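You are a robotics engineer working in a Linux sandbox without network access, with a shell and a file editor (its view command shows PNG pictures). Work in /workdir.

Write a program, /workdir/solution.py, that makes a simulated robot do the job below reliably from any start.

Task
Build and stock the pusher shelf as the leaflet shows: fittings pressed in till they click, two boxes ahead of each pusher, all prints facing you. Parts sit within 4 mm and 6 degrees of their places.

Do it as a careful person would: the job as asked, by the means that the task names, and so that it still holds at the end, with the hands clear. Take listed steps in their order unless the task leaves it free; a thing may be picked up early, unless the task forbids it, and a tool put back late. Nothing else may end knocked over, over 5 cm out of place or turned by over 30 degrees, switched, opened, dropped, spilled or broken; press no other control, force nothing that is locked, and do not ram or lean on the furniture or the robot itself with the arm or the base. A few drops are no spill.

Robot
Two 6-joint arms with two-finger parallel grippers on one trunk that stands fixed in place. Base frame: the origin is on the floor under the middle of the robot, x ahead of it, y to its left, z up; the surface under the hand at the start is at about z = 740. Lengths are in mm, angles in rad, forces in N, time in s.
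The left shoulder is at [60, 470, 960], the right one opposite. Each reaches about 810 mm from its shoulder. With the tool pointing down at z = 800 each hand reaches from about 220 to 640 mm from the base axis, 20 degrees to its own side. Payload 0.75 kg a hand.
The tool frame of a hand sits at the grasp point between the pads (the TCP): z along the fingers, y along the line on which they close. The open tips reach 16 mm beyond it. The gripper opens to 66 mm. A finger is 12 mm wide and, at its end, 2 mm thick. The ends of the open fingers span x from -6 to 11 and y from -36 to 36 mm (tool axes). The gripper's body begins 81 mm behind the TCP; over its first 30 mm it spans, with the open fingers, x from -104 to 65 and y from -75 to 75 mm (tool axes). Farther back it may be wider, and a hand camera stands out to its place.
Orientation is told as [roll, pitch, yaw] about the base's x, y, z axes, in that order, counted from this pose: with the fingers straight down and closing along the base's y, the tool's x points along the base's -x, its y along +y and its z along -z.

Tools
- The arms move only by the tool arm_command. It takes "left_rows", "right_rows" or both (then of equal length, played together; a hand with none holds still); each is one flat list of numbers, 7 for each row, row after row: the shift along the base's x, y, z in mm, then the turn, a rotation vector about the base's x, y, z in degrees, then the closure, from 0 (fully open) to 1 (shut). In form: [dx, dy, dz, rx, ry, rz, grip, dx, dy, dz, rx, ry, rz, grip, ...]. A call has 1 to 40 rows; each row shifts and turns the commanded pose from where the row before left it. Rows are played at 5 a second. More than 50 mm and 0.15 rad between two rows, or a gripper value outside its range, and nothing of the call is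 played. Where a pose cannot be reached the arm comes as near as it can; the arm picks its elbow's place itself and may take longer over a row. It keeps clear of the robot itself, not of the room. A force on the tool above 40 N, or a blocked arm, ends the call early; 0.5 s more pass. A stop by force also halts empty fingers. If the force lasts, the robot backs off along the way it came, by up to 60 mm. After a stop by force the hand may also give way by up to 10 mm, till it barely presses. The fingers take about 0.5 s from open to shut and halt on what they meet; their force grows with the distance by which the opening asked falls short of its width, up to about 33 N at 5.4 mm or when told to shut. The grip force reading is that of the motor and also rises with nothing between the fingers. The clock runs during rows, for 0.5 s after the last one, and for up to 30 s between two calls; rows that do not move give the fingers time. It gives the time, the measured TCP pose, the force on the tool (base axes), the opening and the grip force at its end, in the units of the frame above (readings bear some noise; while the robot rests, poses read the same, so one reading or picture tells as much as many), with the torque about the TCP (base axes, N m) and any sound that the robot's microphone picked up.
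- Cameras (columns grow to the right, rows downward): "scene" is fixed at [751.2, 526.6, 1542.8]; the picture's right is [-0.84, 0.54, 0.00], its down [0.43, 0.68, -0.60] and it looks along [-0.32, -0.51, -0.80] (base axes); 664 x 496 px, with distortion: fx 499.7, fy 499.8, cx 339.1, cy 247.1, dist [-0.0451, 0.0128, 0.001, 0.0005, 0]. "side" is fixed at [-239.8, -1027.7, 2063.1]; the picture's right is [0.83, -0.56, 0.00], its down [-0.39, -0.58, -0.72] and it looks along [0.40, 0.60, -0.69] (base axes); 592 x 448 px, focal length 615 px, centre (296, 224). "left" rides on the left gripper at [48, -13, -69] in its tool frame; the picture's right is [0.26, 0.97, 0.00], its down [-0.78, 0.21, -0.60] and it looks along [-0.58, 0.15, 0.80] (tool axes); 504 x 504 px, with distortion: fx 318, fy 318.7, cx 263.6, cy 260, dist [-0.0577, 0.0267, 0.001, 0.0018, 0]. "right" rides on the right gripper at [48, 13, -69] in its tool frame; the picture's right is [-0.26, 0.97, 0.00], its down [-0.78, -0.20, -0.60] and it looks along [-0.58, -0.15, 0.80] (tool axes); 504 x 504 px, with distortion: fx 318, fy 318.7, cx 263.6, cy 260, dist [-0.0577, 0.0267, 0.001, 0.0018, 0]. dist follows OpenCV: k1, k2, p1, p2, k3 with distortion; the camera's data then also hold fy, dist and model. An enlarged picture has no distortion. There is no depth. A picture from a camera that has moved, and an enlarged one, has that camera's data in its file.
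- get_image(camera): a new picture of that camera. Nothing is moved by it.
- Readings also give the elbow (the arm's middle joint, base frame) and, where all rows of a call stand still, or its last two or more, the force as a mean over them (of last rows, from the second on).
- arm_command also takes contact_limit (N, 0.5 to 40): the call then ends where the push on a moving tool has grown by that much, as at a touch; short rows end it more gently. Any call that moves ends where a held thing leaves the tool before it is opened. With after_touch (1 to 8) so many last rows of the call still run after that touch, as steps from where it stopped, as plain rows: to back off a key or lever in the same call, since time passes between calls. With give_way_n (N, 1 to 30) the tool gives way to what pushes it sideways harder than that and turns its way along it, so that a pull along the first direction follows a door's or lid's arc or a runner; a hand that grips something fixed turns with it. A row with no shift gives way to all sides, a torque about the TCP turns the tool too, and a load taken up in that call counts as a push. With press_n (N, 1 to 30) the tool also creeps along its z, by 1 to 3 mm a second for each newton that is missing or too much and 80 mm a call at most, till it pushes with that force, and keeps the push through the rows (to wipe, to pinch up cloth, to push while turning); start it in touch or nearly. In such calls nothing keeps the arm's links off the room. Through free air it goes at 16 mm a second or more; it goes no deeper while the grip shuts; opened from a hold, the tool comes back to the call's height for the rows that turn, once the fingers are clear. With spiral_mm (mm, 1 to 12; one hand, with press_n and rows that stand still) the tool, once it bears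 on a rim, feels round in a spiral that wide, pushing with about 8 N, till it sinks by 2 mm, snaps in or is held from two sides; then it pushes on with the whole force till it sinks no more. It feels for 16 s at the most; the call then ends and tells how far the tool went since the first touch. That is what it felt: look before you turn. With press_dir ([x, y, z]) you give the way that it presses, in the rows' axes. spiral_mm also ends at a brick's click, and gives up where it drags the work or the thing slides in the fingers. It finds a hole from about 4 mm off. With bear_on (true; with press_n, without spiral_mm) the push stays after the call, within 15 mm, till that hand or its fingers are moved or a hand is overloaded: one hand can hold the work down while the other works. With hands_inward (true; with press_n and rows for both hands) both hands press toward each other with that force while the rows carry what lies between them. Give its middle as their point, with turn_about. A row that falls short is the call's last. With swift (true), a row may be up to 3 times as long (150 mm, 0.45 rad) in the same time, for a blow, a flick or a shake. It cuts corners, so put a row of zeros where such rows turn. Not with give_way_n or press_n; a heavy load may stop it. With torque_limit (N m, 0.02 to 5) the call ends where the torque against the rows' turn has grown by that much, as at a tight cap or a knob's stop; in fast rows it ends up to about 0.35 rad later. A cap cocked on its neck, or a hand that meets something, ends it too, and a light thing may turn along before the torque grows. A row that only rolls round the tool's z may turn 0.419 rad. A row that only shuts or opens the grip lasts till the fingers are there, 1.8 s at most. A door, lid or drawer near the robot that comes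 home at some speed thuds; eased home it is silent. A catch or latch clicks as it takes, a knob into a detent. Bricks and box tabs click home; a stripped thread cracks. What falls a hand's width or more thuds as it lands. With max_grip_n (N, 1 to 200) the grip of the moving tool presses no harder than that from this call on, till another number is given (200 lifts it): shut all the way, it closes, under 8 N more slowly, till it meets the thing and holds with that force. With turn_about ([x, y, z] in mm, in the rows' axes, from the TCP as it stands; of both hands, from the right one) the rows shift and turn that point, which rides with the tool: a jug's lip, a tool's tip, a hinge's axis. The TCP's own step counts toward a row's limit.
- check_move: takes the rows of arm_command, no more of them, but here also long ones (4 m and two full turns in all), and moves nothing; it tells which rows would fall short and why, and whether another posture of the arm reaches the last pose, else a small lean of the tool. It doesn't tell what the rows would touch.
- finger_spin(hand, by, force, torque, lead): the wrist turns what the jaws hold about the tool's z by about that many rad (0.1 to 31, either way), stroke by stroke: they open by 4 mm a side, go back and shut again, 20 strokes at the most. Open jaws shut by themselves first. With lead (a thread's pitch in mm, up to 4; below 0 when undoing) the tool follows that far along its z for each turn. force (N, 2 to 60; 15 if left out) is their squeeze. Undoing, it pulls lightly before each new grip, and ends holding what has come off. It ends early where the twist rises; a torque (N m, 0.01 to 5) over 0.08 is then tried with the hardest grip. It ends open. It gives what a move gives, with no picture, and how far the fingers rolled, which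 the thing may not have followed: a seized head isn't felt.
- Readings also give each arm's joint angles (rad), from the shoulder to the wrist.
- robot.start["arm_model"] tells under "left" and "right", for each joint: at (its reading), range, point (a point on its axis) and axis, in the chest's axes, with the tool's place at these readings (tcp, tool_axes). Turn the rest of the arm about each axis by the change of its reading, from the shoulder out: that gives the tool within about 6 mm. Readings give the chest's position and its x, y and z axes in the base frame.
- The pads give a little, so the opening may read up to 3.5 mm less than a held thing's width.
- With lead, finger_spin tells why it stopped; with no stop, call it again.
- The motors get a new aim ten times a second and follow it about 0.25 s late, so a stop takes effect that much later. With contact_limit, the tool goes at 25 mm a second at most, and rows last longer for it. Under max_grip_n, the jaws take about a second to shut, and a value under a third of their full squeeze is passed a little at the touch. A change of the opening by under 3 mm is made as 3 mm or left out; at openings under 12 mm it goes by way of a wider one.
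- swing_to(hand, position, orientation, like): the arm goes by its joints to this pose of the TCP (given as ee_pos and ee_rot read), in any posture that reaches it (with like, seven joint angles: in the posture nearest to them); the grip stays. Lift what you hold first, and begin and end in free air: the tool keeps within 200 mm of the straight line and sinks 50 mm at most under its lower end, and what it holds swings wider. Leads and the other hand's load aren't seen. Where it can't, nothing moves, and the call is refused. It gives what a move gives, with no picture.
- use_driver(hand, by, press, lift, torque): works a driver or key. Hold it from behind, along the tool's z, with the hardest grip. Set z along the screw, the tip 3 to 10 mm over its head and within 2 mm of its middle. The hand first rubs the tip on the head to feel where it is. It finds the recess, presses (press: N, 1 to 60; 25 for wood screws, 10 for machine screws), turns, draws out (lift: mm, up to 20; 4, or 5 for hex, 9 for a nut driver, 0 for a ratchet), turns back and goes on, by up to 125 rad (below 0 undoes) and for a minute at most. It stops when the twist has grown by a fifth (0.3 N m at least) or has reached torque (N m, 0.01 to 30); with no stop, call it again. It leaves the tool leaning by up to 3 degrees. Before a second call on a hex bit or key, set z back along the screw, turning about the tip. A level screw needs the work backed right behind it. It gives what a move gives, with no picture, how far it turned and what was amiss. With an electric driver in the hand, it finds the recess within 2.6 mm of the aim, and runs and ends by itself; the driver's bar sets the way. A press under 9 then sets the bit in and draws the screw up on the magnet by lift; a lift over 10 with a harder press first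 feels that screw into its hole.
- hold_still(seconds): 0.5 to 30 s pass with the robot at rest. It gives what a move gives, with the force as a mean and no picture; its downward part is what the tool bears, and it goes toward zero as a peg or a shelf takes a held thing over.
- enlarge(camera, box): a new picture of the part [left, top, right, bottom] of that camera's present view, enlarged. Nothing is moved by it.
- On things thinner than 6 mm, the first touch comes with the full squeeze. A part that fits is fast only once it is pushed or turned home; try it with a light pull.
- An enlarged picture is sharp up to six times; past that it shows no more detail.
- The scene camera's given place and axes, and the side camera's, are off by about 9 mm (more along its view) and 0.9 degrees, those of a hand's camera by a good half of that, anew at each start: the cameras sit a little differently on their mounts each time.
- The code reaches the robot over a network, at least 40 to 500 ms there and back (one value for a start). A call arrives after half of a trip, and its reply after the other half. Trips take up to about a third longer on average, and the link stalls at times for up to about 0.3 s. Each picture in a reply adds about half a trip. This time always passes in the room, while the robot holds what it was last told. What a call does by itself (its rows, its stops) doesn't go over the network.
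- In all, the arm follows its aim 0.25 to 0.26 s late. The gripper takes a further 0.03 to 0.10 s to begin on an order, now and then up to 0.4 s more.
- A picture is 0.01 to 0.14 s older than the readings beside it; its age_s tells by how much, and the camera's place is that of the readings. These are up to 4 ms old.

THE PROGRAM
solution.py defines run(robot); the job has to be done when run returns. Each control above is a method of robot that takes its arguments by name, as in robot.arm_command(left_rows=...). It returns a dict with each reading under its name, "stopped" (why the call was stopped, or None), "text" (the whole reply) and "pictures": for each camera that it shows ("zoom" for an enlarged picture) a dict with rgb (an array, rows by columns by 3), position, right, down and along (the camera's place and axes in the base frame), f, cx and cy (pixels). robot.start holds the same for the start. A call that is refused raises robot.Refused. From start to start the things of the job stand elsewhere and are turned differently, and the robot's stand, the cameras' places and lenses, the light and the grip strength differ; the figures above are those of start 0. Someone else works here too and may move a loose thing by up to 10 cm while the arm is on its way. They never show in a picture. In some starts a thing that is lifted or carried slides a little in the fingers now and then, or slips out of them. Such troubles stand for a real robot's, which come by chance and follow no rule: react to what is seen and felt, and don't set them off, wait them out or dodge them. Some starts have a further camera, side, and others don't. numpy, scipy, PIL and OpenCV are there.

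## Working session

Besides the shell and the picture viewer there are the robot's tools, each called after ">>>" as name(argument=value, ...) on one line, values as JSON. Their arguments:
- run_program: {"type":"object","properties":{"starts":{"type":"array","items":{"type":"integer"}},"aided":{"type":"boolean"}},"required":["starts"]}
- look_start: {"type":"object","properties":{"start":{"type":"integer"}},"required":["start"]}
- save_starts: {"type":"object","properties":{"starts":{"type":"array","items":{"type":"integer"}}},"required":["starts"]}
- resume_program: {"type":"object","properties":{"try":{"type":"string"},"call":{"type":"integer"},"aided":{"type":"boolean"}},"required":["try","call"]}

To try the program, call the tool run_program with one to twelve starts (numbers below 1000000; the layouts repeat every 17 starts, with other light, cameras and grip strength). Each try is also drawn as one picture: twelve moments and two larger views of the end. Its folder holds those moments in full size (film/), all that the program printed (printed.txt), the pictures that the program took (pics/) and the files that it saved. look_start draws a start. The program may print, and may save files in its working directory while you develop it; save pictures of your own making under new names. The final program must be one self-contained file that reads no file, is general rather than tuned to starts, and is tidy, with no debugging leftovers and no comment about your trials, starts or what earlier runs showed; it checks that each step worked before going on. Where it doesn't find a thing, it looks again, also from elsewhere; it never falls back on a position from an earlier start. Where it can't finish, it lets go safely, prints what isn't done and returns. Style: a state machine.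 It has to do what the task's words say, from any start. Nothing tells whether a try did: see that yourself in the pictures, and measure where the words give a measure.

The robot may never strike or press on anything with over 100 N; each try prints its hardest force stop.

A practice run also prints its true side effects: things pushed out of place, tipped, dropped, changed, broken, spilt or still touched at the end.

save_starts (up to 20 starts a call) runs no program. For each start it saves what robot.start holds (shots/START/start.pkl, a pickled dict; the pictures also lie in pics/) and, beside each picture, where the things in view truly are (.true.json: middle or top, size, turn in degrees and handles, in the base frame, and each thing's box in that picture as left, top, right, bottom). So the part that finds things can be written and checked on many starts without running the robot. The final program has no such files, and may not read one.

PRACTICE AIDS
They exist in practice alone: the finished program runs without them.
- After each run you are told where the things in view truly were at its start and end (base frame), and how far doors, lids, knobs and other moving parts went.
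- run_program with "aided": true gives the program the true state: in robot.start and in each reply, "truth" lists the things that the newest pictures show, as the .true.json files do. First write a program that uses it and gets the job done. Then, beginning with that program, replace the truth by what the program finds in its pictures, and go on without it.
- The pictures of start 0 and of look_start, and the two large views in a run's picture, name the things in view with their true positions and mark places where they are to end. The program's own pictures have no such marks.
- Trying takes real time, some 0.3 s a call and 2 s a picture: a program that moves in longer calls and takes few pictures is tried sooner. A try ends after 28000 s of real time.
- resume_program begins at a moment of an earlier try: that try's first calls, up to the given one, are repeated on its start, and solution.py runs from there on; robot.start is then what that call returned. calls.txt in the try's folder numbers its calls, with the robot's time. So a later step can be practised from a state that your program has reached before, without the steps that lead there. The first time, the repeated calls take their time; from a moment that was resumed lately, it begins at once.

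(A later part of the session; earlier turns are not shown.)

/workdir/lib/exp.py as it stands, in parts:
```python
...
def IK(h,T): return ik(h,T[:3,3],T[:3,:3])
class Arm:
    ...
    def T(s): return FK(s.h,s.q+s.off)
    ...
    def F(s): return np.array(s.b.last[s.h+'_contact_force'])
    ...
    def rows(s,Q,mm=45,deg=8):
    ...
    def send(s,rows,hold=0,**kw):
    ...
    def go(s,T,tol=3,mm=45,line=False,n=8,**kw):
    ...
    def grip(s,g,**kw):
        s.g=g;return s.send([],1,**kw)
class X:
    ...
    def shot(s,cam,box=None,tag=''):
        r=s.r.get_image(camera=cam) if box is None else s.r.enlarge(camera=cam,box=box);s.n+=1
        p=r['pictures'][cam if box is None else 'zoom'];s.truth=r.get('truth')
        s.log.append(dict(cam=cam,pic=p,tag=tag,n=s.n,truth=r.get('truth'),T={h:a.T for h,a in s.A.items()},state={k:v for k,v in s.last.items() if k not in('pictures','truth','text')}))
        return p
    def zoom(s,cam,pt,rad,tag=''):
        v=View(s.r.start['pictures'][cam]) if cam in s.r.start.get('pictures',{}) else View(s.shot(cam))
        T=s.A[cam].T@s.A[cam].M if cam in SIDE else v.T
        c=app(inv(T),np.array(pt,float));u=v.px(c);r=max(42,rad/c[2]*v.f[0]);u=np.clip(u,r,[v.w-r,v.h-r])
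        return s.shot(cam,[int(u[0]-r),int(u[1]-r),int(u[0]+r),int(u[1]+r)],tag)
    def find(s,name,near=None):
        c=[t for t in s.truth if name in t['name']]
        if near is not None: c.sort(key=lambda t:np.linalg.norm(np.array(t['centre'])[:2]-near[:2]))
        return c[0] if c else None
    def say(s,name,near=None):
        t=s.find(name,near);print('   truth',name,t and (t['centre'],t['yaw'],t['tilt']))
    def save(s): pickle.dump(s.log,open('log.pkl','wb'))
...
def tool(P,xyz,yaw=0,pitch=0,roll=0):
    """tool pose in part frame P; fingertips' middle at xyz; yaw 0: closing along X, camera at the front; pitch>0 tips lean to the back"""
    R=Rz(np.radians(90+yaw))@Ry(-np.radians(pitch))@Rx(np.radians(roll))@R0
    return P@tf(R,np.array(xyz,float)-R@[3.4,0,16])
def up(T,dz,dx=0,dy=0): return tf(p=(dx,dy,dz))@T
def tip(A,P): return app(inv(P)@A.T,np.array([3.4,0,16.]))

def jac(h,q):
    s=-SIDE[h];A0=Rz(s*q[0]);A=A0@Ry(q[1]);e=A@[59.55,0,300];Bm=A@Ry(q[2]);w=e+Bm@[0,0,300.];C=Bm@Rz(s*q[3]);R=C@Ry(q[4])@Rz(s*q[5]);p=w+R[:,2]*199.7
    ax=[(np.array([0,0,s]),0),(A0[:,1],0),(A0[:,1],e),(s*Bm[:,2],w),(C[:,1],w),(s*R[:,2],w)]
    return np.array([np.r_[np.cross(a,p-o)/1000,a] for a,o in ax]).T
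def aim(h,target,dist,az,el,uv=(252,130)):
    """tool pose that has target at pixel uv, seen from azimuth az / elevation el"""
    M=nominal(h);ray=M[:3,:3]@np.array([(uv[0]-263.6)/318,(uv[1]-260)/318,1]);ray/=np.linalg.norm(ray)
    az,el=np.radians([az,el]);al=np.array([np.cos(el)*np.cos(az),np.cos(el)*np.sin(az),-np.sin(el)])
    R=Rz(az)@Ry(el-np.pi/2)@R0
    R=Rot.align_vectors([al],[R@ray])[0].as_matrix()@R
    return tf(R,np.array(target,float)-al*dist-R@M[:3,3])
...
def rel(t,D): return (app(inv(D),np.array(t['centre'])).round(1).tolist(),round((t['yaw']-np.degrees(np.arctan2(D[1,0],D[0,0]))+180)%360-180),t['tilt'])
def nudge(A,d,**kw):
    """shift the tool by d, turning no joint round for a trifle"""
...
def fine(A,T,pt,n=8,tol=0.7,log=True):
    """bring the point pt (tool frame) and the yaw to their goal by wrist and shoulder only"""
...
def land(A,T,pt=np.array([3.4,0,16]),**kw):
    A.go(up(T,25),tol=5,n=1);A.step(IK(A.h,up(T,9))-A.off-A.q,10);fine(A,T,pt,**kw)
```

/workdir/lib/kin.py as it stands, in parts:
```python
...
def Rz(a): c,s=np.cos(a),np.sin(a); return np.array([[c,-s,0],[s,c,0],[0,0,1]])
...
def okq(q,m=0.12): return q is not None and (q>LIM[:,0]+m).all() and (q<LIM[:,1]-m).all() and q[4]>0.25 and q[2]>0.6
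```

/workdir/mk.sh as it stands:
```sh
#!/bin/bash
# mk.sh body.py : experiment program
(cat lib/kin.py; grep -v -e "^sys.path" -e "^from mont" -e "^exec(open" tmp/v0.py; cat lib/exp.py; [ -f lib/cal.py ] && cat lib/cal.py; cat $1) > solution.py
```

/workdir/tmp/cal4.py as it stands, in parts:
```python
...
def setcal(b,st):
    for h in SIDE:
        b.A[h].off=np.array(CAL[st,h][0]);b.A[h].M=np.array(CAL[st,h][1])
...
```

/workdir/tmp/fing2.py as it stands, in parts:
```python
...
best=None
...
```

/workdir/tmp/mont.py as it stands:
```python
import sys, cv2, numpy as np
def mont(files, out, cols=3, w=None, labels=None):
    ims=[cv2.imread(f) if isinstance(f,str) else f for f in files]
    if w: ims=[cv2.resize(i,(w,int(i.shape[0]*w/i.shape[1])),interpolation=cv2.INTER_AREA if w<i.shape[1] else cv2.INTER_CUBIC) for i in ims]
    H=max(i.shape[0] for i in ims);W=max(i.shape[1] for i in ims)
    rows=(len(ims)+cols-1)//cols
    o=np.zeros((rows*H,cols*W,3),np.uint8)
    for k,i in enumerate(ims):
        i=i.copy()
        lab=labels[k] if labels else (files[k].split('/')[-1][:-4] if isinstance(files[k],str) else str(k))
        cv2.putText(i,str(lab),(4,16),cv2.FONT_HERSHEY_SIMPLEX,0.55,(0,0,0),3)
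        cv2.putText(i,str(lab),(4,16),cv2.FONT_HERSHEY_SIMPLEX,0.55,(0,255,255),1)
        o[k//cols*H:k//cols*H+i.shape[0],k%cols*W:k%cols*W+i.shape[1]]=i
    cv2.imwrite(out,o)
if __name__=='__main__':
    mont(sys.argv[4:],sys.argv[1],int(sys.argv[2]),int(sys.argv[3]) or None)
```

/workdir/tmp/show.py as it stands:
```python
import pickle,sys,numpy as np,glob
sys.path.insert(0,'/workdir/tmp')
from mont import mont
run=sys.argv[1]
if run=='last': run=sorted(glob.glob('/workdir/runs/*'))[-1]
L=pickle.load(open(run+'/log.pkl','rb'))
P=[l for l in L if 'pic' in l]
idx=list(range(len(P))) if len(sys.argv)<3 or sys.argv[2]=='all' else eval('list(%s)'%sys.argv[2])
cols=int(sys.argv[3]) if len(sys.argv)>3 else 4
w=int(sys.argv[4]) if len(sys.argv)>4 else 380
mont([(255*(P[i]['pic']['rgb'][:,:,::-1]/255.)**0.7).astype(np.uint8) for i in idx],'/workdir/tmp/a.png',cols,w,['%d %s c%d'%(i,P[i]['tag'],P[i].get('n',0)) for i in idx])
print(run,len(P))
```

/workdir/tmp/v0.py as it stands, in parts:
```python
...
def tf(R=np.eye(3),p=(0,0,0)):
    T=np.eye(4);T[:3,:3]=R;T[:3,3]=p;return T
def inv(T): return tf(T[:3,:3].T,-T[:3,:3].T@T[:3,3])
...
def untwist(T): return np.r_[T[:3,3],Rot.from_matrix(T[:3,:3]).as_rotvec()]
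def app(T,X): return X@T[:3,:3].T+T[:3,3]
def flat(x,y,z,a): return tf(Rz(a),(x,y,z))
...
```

View /workdir/tmp/a.png

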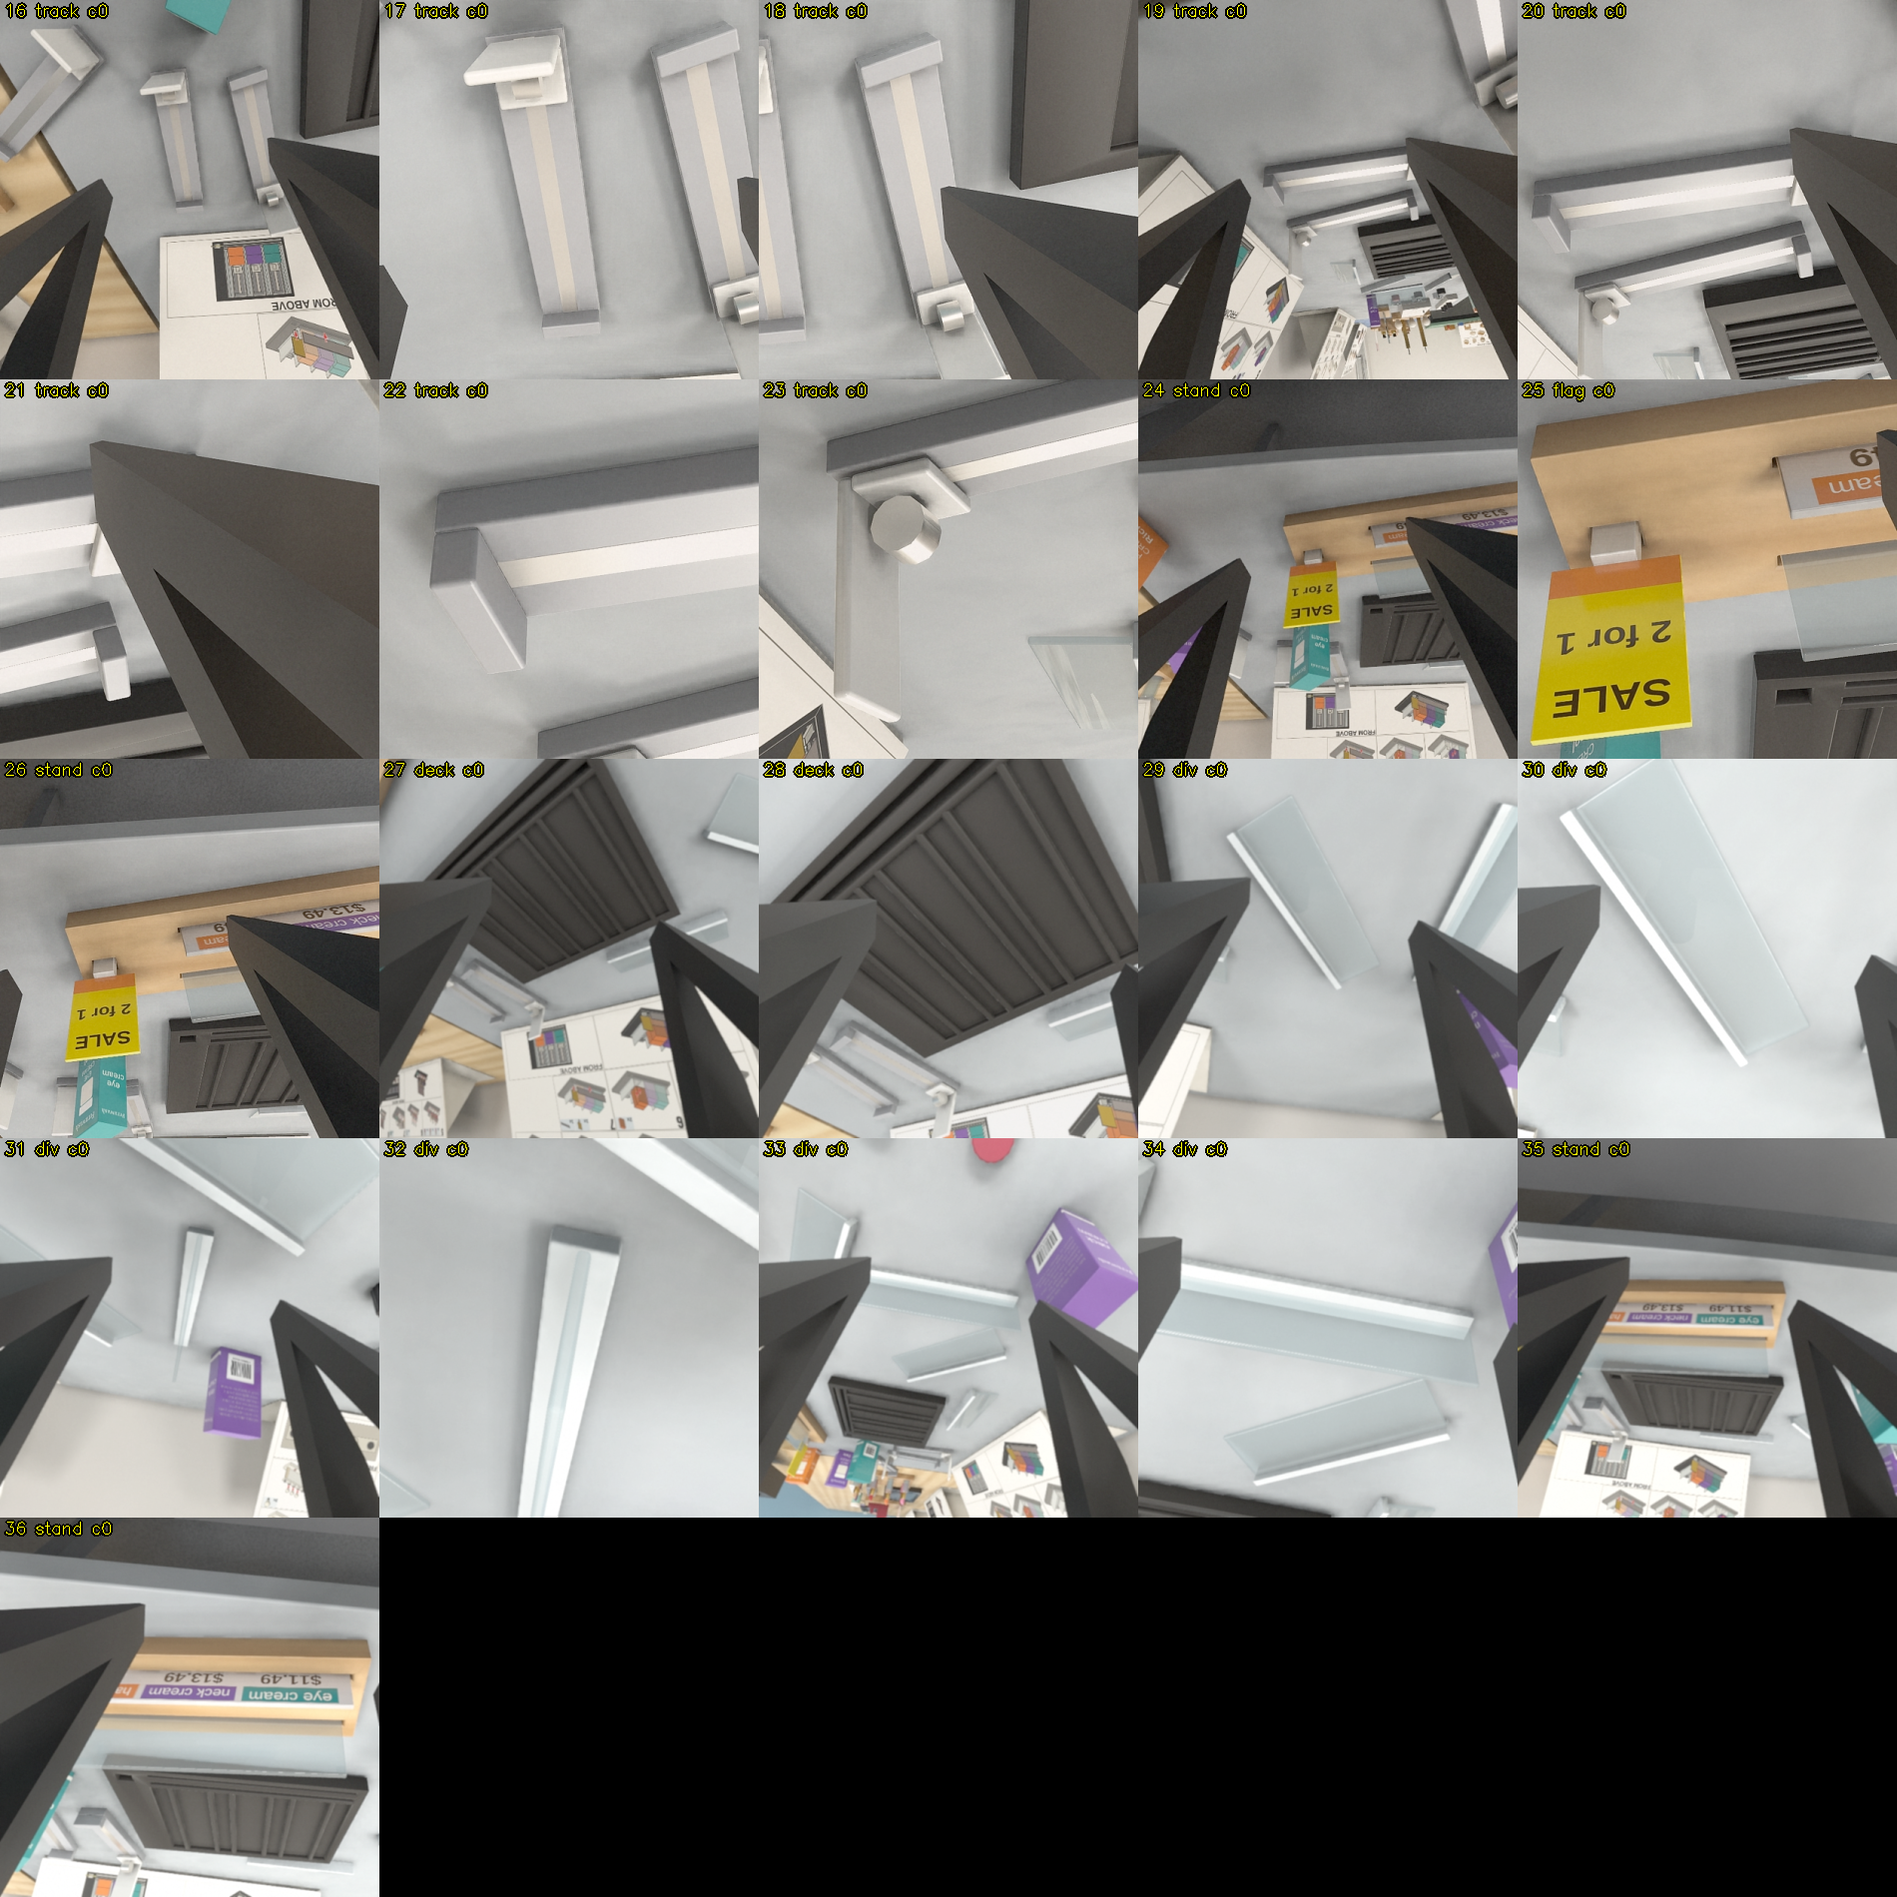

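```bash
cd /workdir; cat > tmp/e.py <<'EOF'
def cost(h,T):
    q=IK(h,T)
    if not okq(q,0.2): return 1e9
    return (q[2]-1.6)**2+0.3*q[3]**2+0.15*q[5]**2+(q[4]-1.1)**2
def run(robot):
    b=X(robot);setcal(b,0);L,R=b.A['left'],b.A['right']
    b.last=robot.hold_still(seconds=0.5);L.g=1
    G=np.array([[0,1,0,-31.8],[-.05,0,1,-21.5],[1,0,.05,7.5],[0,0,0,1.]]);U,_,V=np.linalg.svd(G[:3,:3]);G[:3,:3]=U@V
    rng=np.random.default_rng(0);best=(1e9,)
    for i in range(6000):
        P=tf(Rot.random(random_state=rng).as_matrix(),(rng.uniform(330,450),rng.uniform(-60,60),rng.uniform(920,1000)))
        for yaw in(0,180):
            c=cost('left',P@inv(G))+cost('right',tool(P,(0,-8,30),yaw))
            if c<best[0]: best=(c,P,yaw)
    c,P,yaw=best;print(c,P,yaw,IK('left',P@inv(G)),IK('right',tool(P,(0,-8,30),yaw)))
    L.go(up(L.T,80),n=0);R.g=0.6;R.go(tool(P,(0,-8,130),yaw),n=0);L.go(P@inv(G),n=1)
    P=L.T@G
    R.go(tool(P,(0,-8,70),yaw),n=1,line=True);b.shot('left');b.shot('right');b.shot('scene')
    R.go(tool(P,(0,-8,30),yaw),tol=1.5,n=4,line=True);print(tip(R,P));b.shot('left');b.shot('right')
    R.grip(1);print(R.w,L.w,R.F,L.F);b.shot('left');b.shot('right')
    L.grip(0);print(R.w);P=L.T@G;L.go(L.T@tf(p=(0,0,-70)),n=0,line=True);b.shot('left');b.shot('right');b.say('divider',P[:3,3])
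    G2=inv(R.T)@P;print(G2)
    D=flat(493,-25,741,np.radians(-90))
    L.go(aim('left',app(D,np.array([70,8,20.])),300,-90,30),n=0)
    R.go(tool(D,(70,8+(-8 if yaw==0 else 8),16+30+15),0),n=2)
    b.shot('right');b.zoom('left',app(D,np.array([70,8,20.])),90);b.say('divider',R.T[:3,3]);print(tip(R,D))
    b.save()
EOF
./mk.sh tmp/e.py
```

```text
(no output)
```

>>> resume_program(try="023_start0", call=20, aided=true)

```text
start 0: the program ran to its end; ended at 58 s after 27 calls; force stops 0; side effects: none; picture: runs/024_start0/film.png
truly, at the start (base frame, mm): pusher shelf deck middle [493.0, -25.0, 748.0], turned -90.0 degrees; eye cream box middle [364.0, 176.0, 781.0], turned -174.0 degrees; eye cream box middle [455.0, -206.0, 781.0], turned -36.0 degrees; neck cream box middle [609.0, 360.0, 781.0], turned 85.0 degrees; neck cream box middle [392.0, -316.0, 781.0], turned 159.0 degrees; hand cream box middle [335.0, 313.0, 781.0], turned 103.0 degrees; hand cream box middle [294.0, -343.0, 781.0], turned -167.0 degrees; price strip middle [288.0, -48.0, 764.0], turned -84.0 degrees; lane divider middle [557.0, 194.0, 745.0], turned 132.0 degrees; lane divider middle [629.0, 57.0, 745.0], turned -3.0 degrees; lane divider middle [411.0, 274.0, 745.0], turned 162.0 degrees; lane divider middle [533.0, 292.0, 762.0], turned -86.0 degrees; front fence middle [328.0, -44.0, 771.0], turned -84.0 degrees; pusher track middle [585.0, -178.0, 750.0], turned 97.0 degrees; pusher track middle [570.0, -254.0, 750.0], turned -96.0 degrees; pusher track middle [498.0, -364.0, 751.0], turned -155.0 degrees
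truly, at the end (base frame, mm): pusher shelf deck middle [493.0, -25.0, 748.0], turned -90.0 degrees; eye cream box middle [364.0, 176.0, 781.0], turned -174.0 degrees; eye cream box middle [455.0, -206.0, 781.0], turned -36.0 degrees; neck cream box middle [609.0, 360.0, 781.0], turned 85.0 degrees; neck cream box middle [392.0, -316.0, 781.0], turned 159.0 degrees; hand cream box middle [335.0, 313.0, 781.0], turned 103.0 degrees; hand cream box middle [294.0, -343.0, 781.0], turned -167.0 degrees; price strip middle [288.0, -48.0, 764.0], turned -84.0 degrees; lane divider middle [557.0, 194.0, 745.0], turned 132.0 degrees; lane divider middle [629.0, 57.0, 745.0], turned -3.0 degrees; lane divider middle [452.0, -11.0, 761.0], turned 81.0 degrees; lane divider middle [533.0, 292.0, 762.0], turned -86.0 degrees; front fence middle [328.0, -44.0, 771.0], turned -84.0 degrees; pusher track middle [585.0, -178.0, 750.0], turned 97.0 degrees; pusher track middle [570.0, -254.0, 750.0], turned -96.0 degrees; pusher track middle [498.0, -364.0, 751.0], turned -155.0 degrees
0.9106200725286939 [[  0.84   0.4    0.36 342.84]
 [ -0.09   0.77  -0.63 -49.39]
 [ -0.53   0.5    0.68 945.06]
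 [  0.     0.     0.     1.  ]] 0 [ 1.32  0.59  1.32 -1.15  1.08 -0.5 ] [ 0.61  0.4   1.52  0.87  1.27 -0.96]
[-0.21 -7.86 29.18]
1.9 43.0 [4.2 3.8 0.7] [ 2.2 -6.2 -1.5]
1.9
   truth divider ([352.0, -62.0, 954.0], 175.0, 48)
[[ 0.   -1.    0.   -6.13]
 [-1.   -0.   -0.    1.3 ]
 [ 0.   -0.   -1.   45.41]
 [ 0.    0.    0.    1.  ]]
   21 {'stopped': 'stopped in row 11 (left hand): the arm was blocked; the commanded pose is now the measured', 'stops so far': '1'}
   22 {'stops so far': '1'}
   23 {'stops so far': '1'}
   truth divider ([452.0, -11.0, 761.0], 81.0, 98)
[68.82  1.2  59.74]
```

```bash
cd /workdir; python3 tmp/show.py last all 4 380; cat runs/024_start0/calls.txt | tail -28
```

```text
/workdir/runs/024_start0 12
20 22.9 s enlarge
21 24.3 s hold_still
22 26.3 s arm_command
23 28.0 s arm_command
24 34.3 s arm_command
25 35.5 s arm_command
26 37.2 s arm_command
27 38.2 s arm_command
28 38.6 s get_image
29 39.0 s get_image
30 39.4 s get_image
31 40.9 s arm_command
32 41.9 s arm_command
33 42.1 s get_image
34 42.5 s get_image
35 43.8 s arm_command
36 44.0 s get_image
37 44.4 s get_image
38 46.2 s arm_command
39 47.9 s arm_command
40 48.2 s get_image
41 48.6 s get_image
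42 51.5 s arm_command
43 54.7 s arm_command
44 56.3 s arm_command
45 56.6 s get_image
46 56.9 s get_image
47 57.3 s enlarge
```

View /workdir/tmp/a.png

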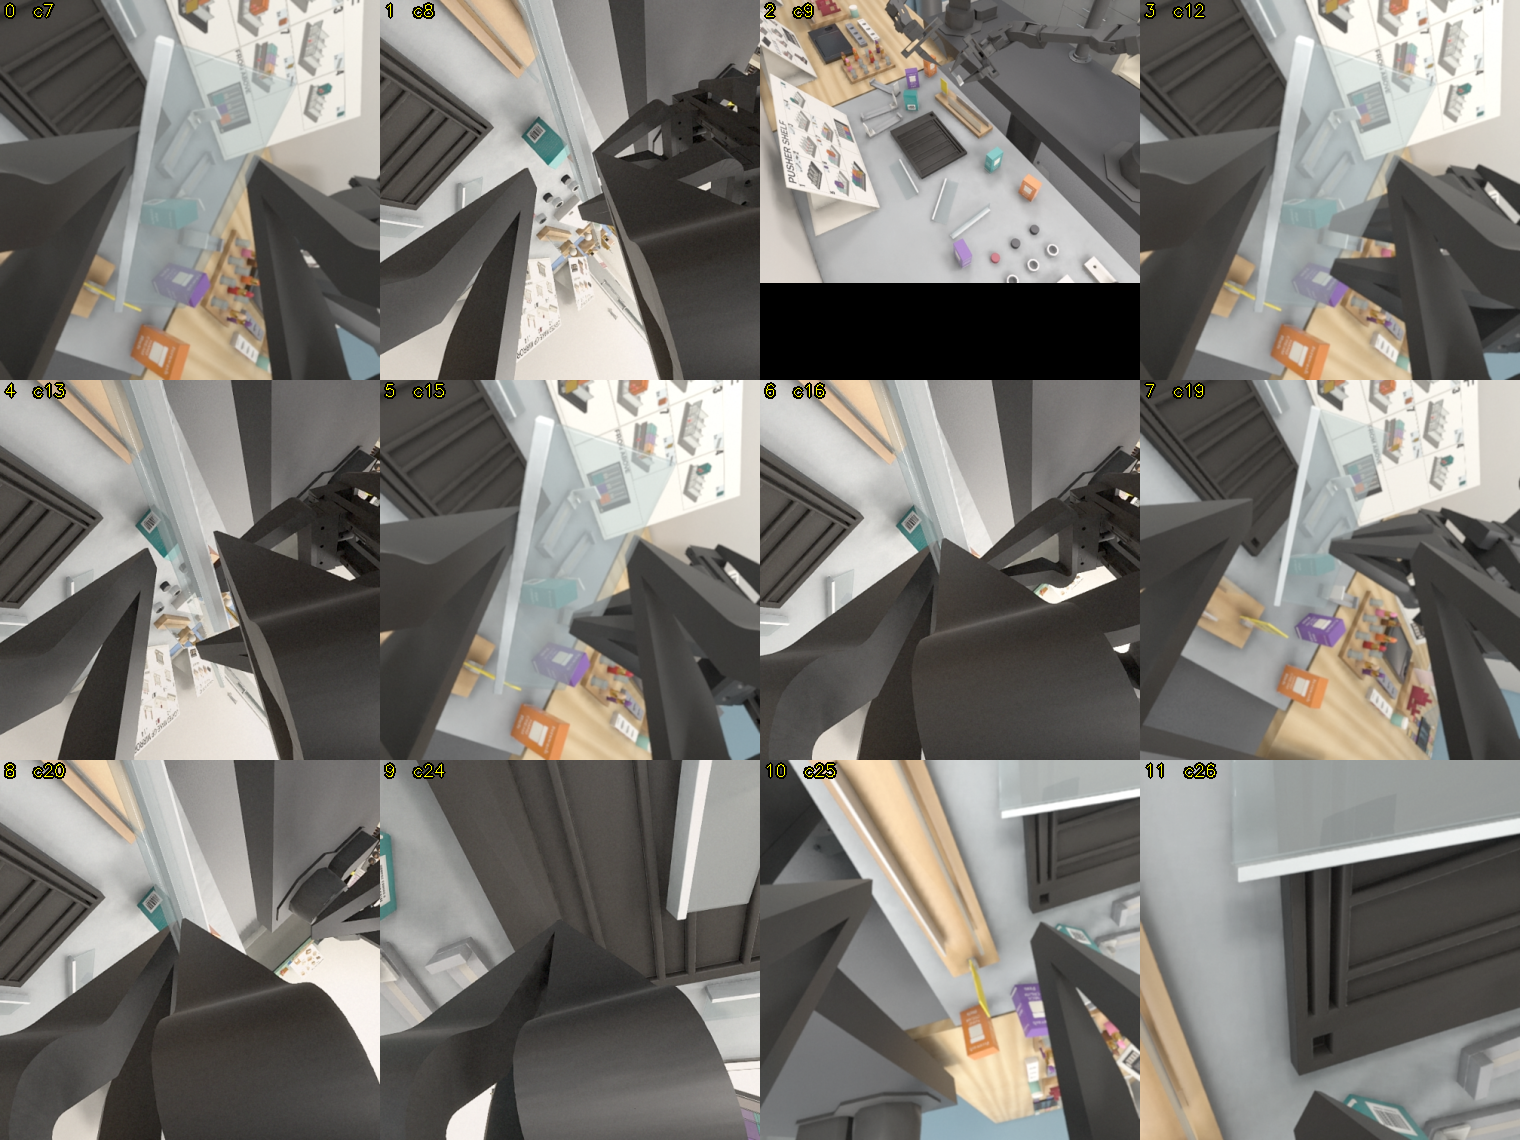

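```bash
cd /workdir
cat > tmp/e.py <<'EOF'
def run(robot):
    b=X(robot);setcal(b,0);L,R=b.A['left'],b.A['right']
    b.last=robot.hold_still(seconds=0.5);R.g=1
    D=flat(493,-25,741,np.radians(-90))
    L.go(up(L.T,30,0,120),n=0)
    R.go(tool(D,(70,0,16+30+60),0),n=0)
    L.go(aim('left',app(D,np.array([70,8,20.])),330,-85,35),n=0)
    land(R,tool(D,(70,0,16+30+8),0))
    b.shot('right');b.shot('left');b.zoom('left',app(D,np.array([70,8,20.])),90);b.say('divider',R.T[:3,3]);print(tip(R,D),rel(b.find('divider',R.T[:3,3]),D))
    b.save()
EOF
./mk.sh tmp/e.py
```

```text
(no output)
```

>>> resume_program(try="024_start0", call=41, aided=true)

```text
start 0: the program ran to its end; ended at 70 s after 17 calls; force stops 0; side effects: push divider2 is still touched; picture: runs/025_start0/film.png
truly, at the start (base frame, mm): pusher shelf deck middle [493.0, -25.0, 748.0], turned -90.0 degrees; eye cream box middle [364.0, 176.0, 781.0], turned -174.0 degrees; eye cream box middle [455.0, -206.0, 781.0], turned -36.0 degrees; neck cream box middle [609.0, 360.0, 781.0], turned 85.0 degrees; neck cream box middle [392.0, -316.0, 781.0], turned 159.0 degrees; hand cream box middle [335.0, 313.0, 781.0], turned 103.0 degrees; hand cream box middle [294.0, -343.0, 781.0], turned -167.0 degrees; price strip middle [288.0, -48.0, 764.0], turned -84.0 degrees; lane divider middle [557.0, 194.0, 745.0], turned 132.0 degrees; lane divider middle [629.0, 57.0, 745.0], turned -3.0 degrees; lane divider middle [411.0, 274.0, 745.0], turned 162.0 degrees; lane divider middle [533.0, 292.0, 762.0], turned -86.0 degrees; front fence middle [328.0, -44.0, 771.0], turned -84.0 degrees; pusher track middle [585.0, -178.0, 750.0], turned 97.0 degrees; pusher track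 middle [570.0, -254.0, 750.0], turned -96.0 degrees; pusher track middle [498.0, -364.0, 751.0], turned -155.0 degrees
truly, at the end (base frame, mm): pusher shelf deck middle [493.0, -25.0, 748.0], turned -90.0 degrees; eye cream box middle [364.0, 176.0, 781.0], turned -174.0 degrees; eye cream box middle [455.0, -206.0, 781.0], turned -36.0 degrees; neck cream box middle [609.0, 360.0, 781.0], turned 85.0 degrees; neck cream box middle [392.0, -316.0, 781.0], turned 159.0 degrees; hand cream box middle [335.0, 313.0, 781.0], turned 103.0 degrees; hand cream box middle [294.0, -343.0, 781.0], turned -167.0 degrees; price strip middle [288.0, -48.0, 764.0], turned -84.0 degrees; lane divider middle [557.0, 194.0, 745.0], turned 132.0 degrees; lane divider middle [629.0, 57.0, 745.0], turned -3.0 degrees; lane divider middle [502.0, -93.0, 787.0], turned 91.0 degrees; lane divider middle [533.0, 292.0, 762.0], turned -86.0 degrees; front fence middle [328.0, -44.0, 771.0], turned -84.0 degrees; pusher track middle [585.0, -178.0, 750.0], turned 97.0 degrees; pusher track middle [570.0, -254.0, 750.0], turned -96.0 degrees; pusher track middle [498.0, -364.0, 751.0], turned -155.0 degrees
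fine [-0.   1.1 -8.8  0. ] [2.6 3.  2.  0.2] [-2.5 -1.7  0.7 -0.1] [0.9 0.8 0.6 0.6] [ 0.8 -0.9  0.3 -0.1] [-1.4  0.3  0.5 -0.2] [ 1.6  1.1 -0.1  0.2] [-0.9 -1.4 -1.8 -0.3] [-0.4  0.1 -0.3]
   truth divider ([501.0, -93.0, 787.0], 91.0, 2)
[68.63  0.93 55.77] ([68.0, 8.0, 46.0], -179, 2)
```

```bash
cd /workdir; python3 tmp/show.py last all 3 500; cat runs/025_start0/calls.txt | tail -1
```

```text
/workdir/runs/025_start0 4
58 69.6 s enlarge
```

View /workdir/tmp/a.png

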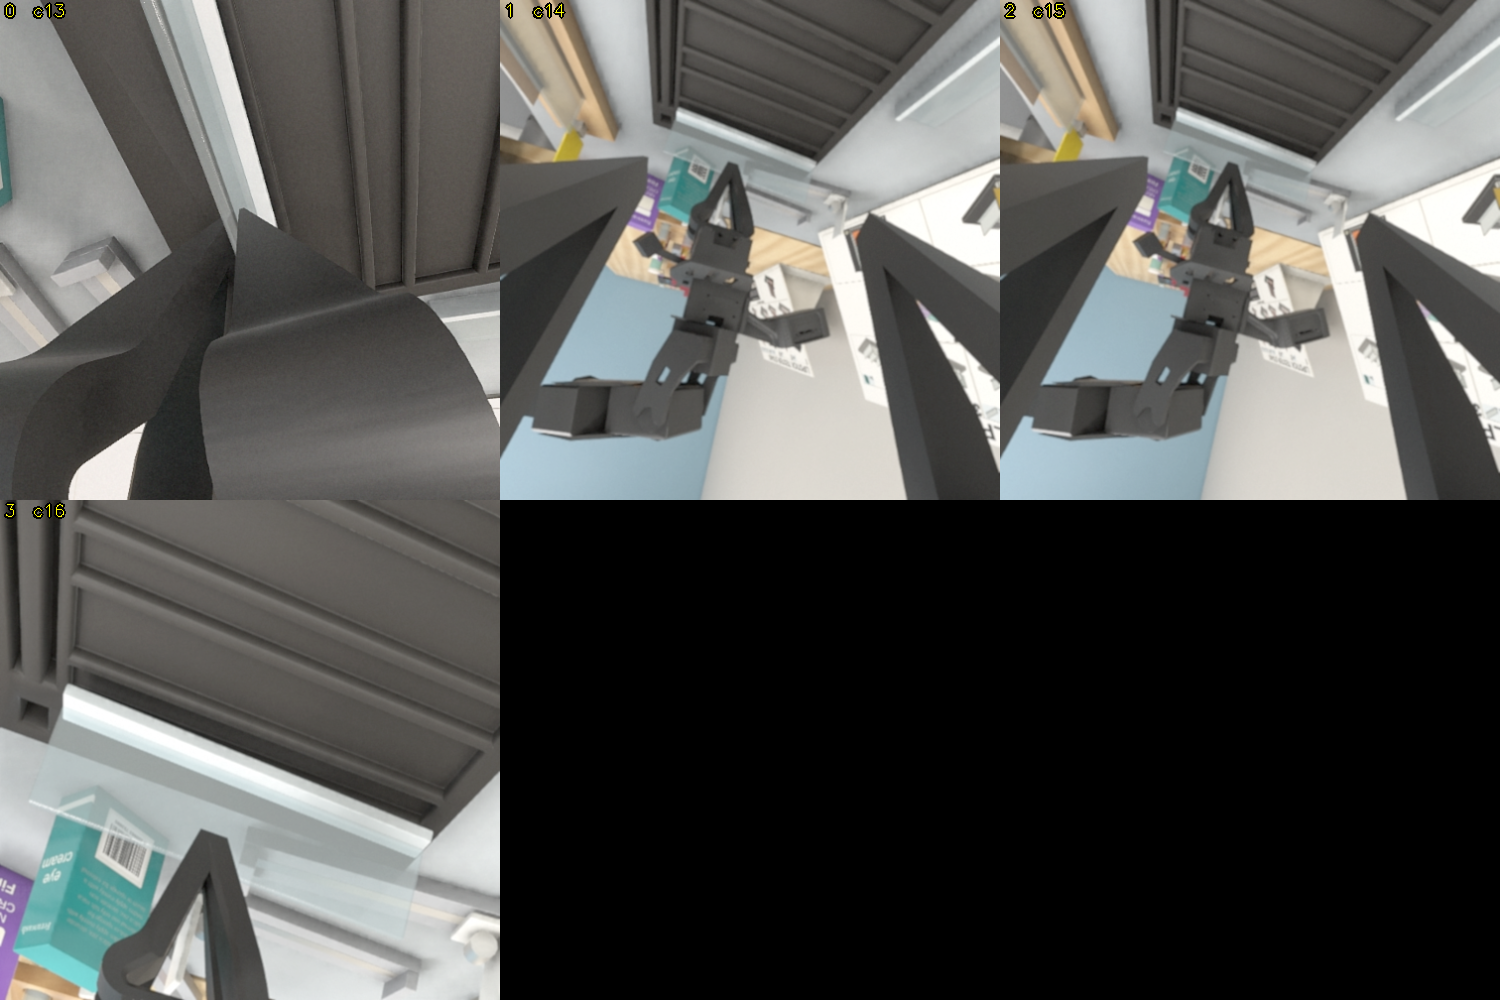

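```bash
cd /workdir; cat >> lib/exp.py <<'EOF'
KJ=np.array([200,265,227,40,37,25.])
def push(A,F,**kw):
    dq=jac(A.h,A.q)[:3].T@np.array(F,float)/KJ
    return A.send(A.rows([A.q,A.q+dq],4),**kw)
EOF
cat > tmp/e.py <<'EOF'
def run(robot):
    b=X(robot);setcal(b,0);L,R=b.A['left'],b.A['right']
    b.last=robot.hold_still(seconds=0.5);R.g=1
    D=flat(493,-25,741,np.radians(-90));c=app(D,np.array([70,8,20.]))
    def st(): print(tip(R,D).round(1),R.F,R.w,np.degrees(untwist(inv(tool(D,(70,0,0)))@R.T)[3:]).round(1))
    for i in range(3):
        nudge(R,np.array([0,0,-3.5]));st()
    b.zoom('left',c,90);print(rel(b.find('divider',c),D))
    for i in range(7):
        r=push(R,[0,0,-5]);st()
        if r.get('heard'): break
    b.zoom('left',c,90);print(rel(b.find('divider',c),D));b.say('deck')
    b.save()
EOF
./mk.sh tmp/e.py
```

```text
(no output)
```

>>> resume_program(try="025_start0", call=58, aided=true)

```text
start 0: the program ran to its end; ended at 82 s after 13 calls; force stops 0; side effects: push divider2 is still touched; picture: runs/026_start0/film.png
truly, at the start (base frame, mm): pusher shelf deck middle [493.0, -25.0, 748.0], turned -90.0 degrees; eye cream box middle [364.0, 176.0, 781.0], turned -174.0 degrees; eye cream box middle [455.0, -206.0, 781.0], turned -36.0 degrees; neck cream box middle [609.0, 360.0, 781.0], turned 85.0 degrees; neck cream box middle [392.0, -316.0, 781.0], turned 159.0 degrees; hand cream box middle [335.0, 313.0, 781.0], turned 103.0 degrees; hand cream box middle [294.0, -343.0, 781.0], turned -167.0 degrees; price strip middle [288.0, -48.0, 764.0], turned -84.0 degrees; lane divider middle [557.0, 194.0, 745.0], turned 132.0 degrees; lane divider middle [629.0, 57.0, 745.0], turned -3.0 degrees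; lane divider middle [411.0, 274.0, 745.0], turned 162.0 degrees; lane divider middle [533.0, 292.0, 762.0], turned -86.0 degrees; front fence middle [328.0, -44.0, 771.0], turned -84.0 degrees; pusher track middle [585.0, -178.0, 750.0], turned 97.0 degrees; pusher track middle [570.0, -254.0, 750.0], turned -96.0 degrees; pusher track middle [498.0, -364.0, 751.0], turned -155.0 degrees
truly, at the end (base frame, mm): pusher shelf deck middle [493.0, -25.0, 748.0], turned -90.0 degrees; eye cream box middle [364.0, 176.0, 781.0], turned -174.0 degrees; eye cream box middle [455.0, -206.0, 781.0], turned -36.0 degrees; neck cream box middle [609.0, 360.0, 781.0], turned 85.0 degrees; neck cream box middle [392.0, -316.0, 781.0], turned 159.0 degrees; hand cream box middle [335.0, 313.0, 781.0], turned 103.0 degrees; hand cream box middle [294.0, -343.0, 781.0], turned -167.0 degrees; price strip middle [288.0, -48.0, 764.0], turned -84.0 degrees; lane divider middle [557.0, 194.0, 745.0], turned 132.0 degrees; lane divider middle [629.0, 57.0, 745.0], turned -3.0 degrees; lane divider middle [502.0, -95.0, 773.0], turned 91.0 degrees; lane divider middle [533.0, 292.0, 762.0], turned -86.0 degrees; front fence middle [328.0, -44.0, 771.0], turned -84.0 degrees; pusher track middle [585.0, -178.0, 750.0], turned 97.0 degrees; pusher track middle [570.0, -254.0, 750.0], turned -96.0 degrees; pusher track middle [498.0, -364.0, 751.0], turned -155.0 degrees
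[67.4  2.2 54.9] [ 2.6  2.4 -0.1] 1.9 [-0.8 -0.6 -0.5]
[66.9  2.7 54.4] [1.3 0.9 1.1] 1.9 [-0.9 -0.7 -0.5]
[66.4  3.4 52.2] [0.6 1.3 1.7] 1.9 [-1.1 -0.9 -0.5]
([66.0, 11.0, 42.0], -179, 3)
[70.1  0.2 44.6] [-2.3 -3.5  2.4] 1.9 [-0.2 -0.2 -0.6]
[69.7  0.8 43.2] [3.9 3.9 7.1] 1.9 [-0.3 -0.4 -0.5]
[69.8  1.  43. ] [ 3.   2.5 12.2] 1.9 [-0.3 -0.3 -0.5]
[69.8  1.  42.9] [ 5.9  4.  16.9] 1.9 [-0.3 -0.3 -0.5]
   10 {'heard': 'snap'}
[70.   1.2 42.7] [ 6.8  5.4 19.1] 1.9 [-0.3 -0.2 -0.3]
([70.0, 9.0, 32.0], -179, 0)
   truth deck ([493.0, -25.0, 748.0], -90.0, 0)
```

```bash
cd /workdir; python3 tmp/show.py last "[1,2]" 2 500; cat runs/026_start0/calls.txt | tail -1
```

```text
/workdir/runs/026_start0 4
71 82.1 s enlarge
```

View /workdir/tmp/a.png

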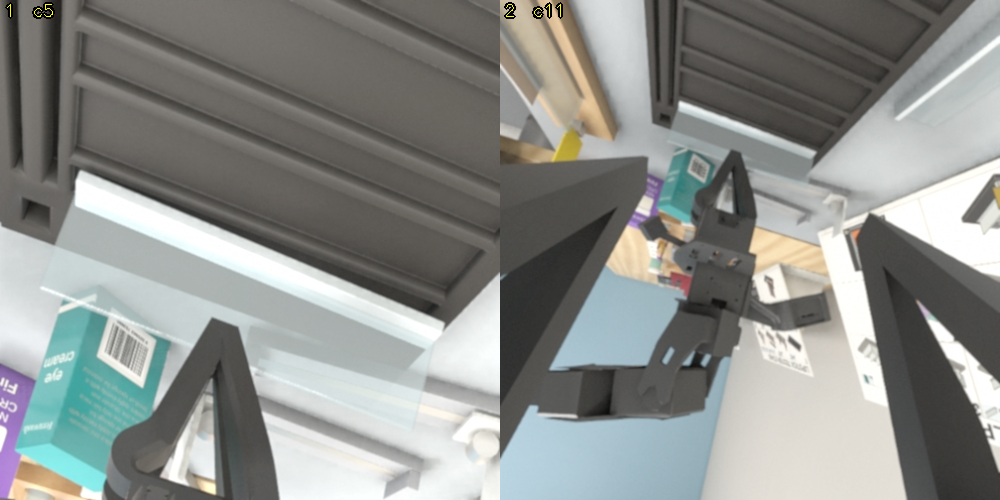

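```bash
cd /workdir
cat >> lib/exp.py <<'EOF'
def settle(b,R,D,name,c,goal,n=2):
    for i in range(n):
        b.shot('left');t=b.find(name,c);p,yaw,tilt=rel(t,D);print('   seen',p,yaw,tilt)
        e=np.array(goal[:2])-p[:2];yaw=(yaw+90)%180-90
        if abs(e).max()<1.1 and abs(yaw)<1: break
        T=R.T;T=tf(Rz(-np.radians(yaw))@T[:3,:3],T[:3,3]+D[:3,:3]@np.r_[e,0]);fine(R,T,np.array([3.4,0,16]),n=4)
def press(R,D,n=8,f=5):
    for i in range(n):
        r=push(R,[0,0,-f]);print(tip(R,D).round(1),R.F,R.w)
        if r.get('heard') or R.F[2]>30: break
EOF
cat > tmp/e.py <<'EOF'
def run(robot):
    b=X(robot);setcal(b,0);L,R=b.A['left'],b.A['right']
    b.last=robot.hold_still(seconds=0.5);R.g=1
    D=flat(493,-25,741,np.radians(-90));c=app(D,np.array([-14,8,20.]))
    push(R,[0,0,18]);R.grip(0.7);R.go(up(R.T,80),n=0,line=True)
    P=flat(570,-254,741,np.radians(-96));R.g=0.25
    T=tool(P,(0,0,4));R.go(up(T,110),n=0);land(R,T);R.grip(1);print(R.w,tip(R,P))
    R.go(up(R.T,110),n=0,line=True)
    T=tool(D,(-14,8,16+4+4));R.go(up(T,90),n=0);land(R,T)
    settle(b,R,D,'track',c,(-14,8))
    press(R,D,2);b.zoom('left',c,90);print(rel(b.find('track',c),D))
    R.grip(0.45);R.go(up(R.T,25),n=0,line=True);R.grip(1);land(R,tool(D,(-14,8,22)));press(R,D)
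    b.zoom('left',c,90);print(rel(b.find('track',c),D));R.go(up(R.T,120),n=0,line=True)
    P=flat(328,-44,741,np.radians(-84));R.g=0.7
    T=tool(P,(0,0,44),90);R.go(up(T,90),n=0);land(R,T);b.shot('right');R.grip(1);print(R.w,tip(R,P));b.shot('right')
    R.go(up(R.T,60),n=0,line=True);print(R.F,R.w);b.shot('right');b.shot('left')
    T=tool(D,(-14,-69.5,16+40+5),90);R.go(up(T,45),n=0);land(R,T);c=app(D,np.array([-14,-69.5,30.]))
    b.shot('right');b.zoom('left',c,120);print(rel(b.find('fence',c),D))
    b.save()
EOF
./mk.sh tmp/e.py
```

```text
(no output)
```

>>> resume_program(try="026_start0", call=71, aided=true)

```text
start 0: the program crashed; ended at 102 s after 13 calls; force stops 0; side effects: push track1 is still touched; picture: runs/027_start0/film.png
truly, at the start (base frame, mm): pusher shelf deck middle [493.0, -25.0, 748.0], turned -90.0 degrees; eye cream box middle [364.0, 176.0, 781.0], turned -174.0 degrees; eye cream box middle [455.0, -206.0, 781.0], turned -36.0 degrees; neck cream box middle [609.0, 360.0, 781.0], turned 85.0 degrees; neck cream box middle [392.0, -316.0, 781.0], turned 159.0 degrees; hand cream box middle [335.0, 313.0, 781.0], turned 103.0 degrees; hand cream box middle [294.0, -343.0, 781.0], turned -167.0 degrees; price strip middle [288.0, -48.0, 764.0], turned -84.0 degrees; lane divider middle [557.0, 194.0, 745.0], turned 132.0 degrees; lane divider middle [629.0, 57.0, 745.0], turned -3.0 degrees; lane divider middle [411.0, 274.0, 745.0], turned 162.0 degrees; lane divider middle [533.0, 292.0, 762.0], turned -86.0 degrees; front fence middle [328.0, -44.0, 771.0], turned -84.0 degrees; pusher track middle [585.0, -178.0, 750.0], turned 97.0 degrees; pusher track middle [570.0, -254.0, 750.0], turned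 -96.0 degrees; pusher track middle [498.0, -364.0, 751.0], turned -155.0 degrees
truly, at the end (base frame, mm): pusher shelf deck middle [493.0, -25.0, 748.0], turned -90.0 degrees; eye cream box middle [364.0, 176.0, 781.0], turned -174.0 degrees; eye cream box middle [455.0, -206.0, 781.0], turned -36.0 degrees; neck cream box middle [609.0, 360.0, 781.0], turned 85.0 degrees; neck cream box middle [392.0, -316.0, 781.0], turned 159.0 degrees; hand cream box middle [335.0, 313.0, 781.0], turned 103.0 degrees; hand cream box middle [294.0, -343.0, 781.0], turned -167.0 degrees; price strip middle [288.0, -48.0, 764.0], turned -84.0 degrees; lane divider middle [557.0, 194.0, 745.0], turned 132.0 degrees; lane divider middle [629.0, 57.0, 745.0], turned -3.0 degrees; lane divider middle [502.0, -95.0, 773.0], turned 90.0 degrees; lane divider middle [533.0, 292.0, 762.0], turned -86.0 degrees; front fence middle [328.0, -44.0, 771.0], turned -84.0 degrees; pusher track middle [585.0, -178.0, 750.0], turned 97.0 degrees; pusher track middle [570.0, -255.0, 853.0], turned -96.0 degrees; pusher track middle [498.0, -364.0, 751.0], turned -155.0 degrees
fine [ 3.  -0.8 -8.6 -0.2] [ 0.   0.3 -3.6  0.1] [-1.4  0.1 -1.8  0.1] [-1.8 -0.5 -1.5 -0. ] [ 0.7  0.4  0.2 -0.2] [-0.2 -0.7 -0.2]
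28.8 [ 0.41 -0.62  3.65]
Traceback (most recent call last):
  File "solution.py", line 374, in run
    T=tool(D,(-14,8,16+4+4));R.go(up(T,90),n=0);land(R,T)
                             ~~~~^^^^^^^^^^^^^^
  File "solution.py", line 254, in go
    q=IK(s.h,T)-s.off;path=None
      ~~~~~~~~~^~~~~~
TypeError: unsupported operand type(s) for -: 'NoneType' and 'float'
```

```bash
cd /workdir; python3 tmp/show.py last "range(-9,0)" 3 500; cat runs/027_start0/calls.txt | tail -1
```

```text
84 101.6 s arm_commandTraceback (most recent call last):
  File "/workdir/tmp/show.py", line 6, in <module>
    L=pickle.load(open(run+'/log.pkl','rb'))
                  ~~~~^^^^^^^^^^^^^^^^^^^^^
FileNotFoundError: [Errno 2] No such file or directory: '/workdir/runs/027_start0/log.pkl'
```

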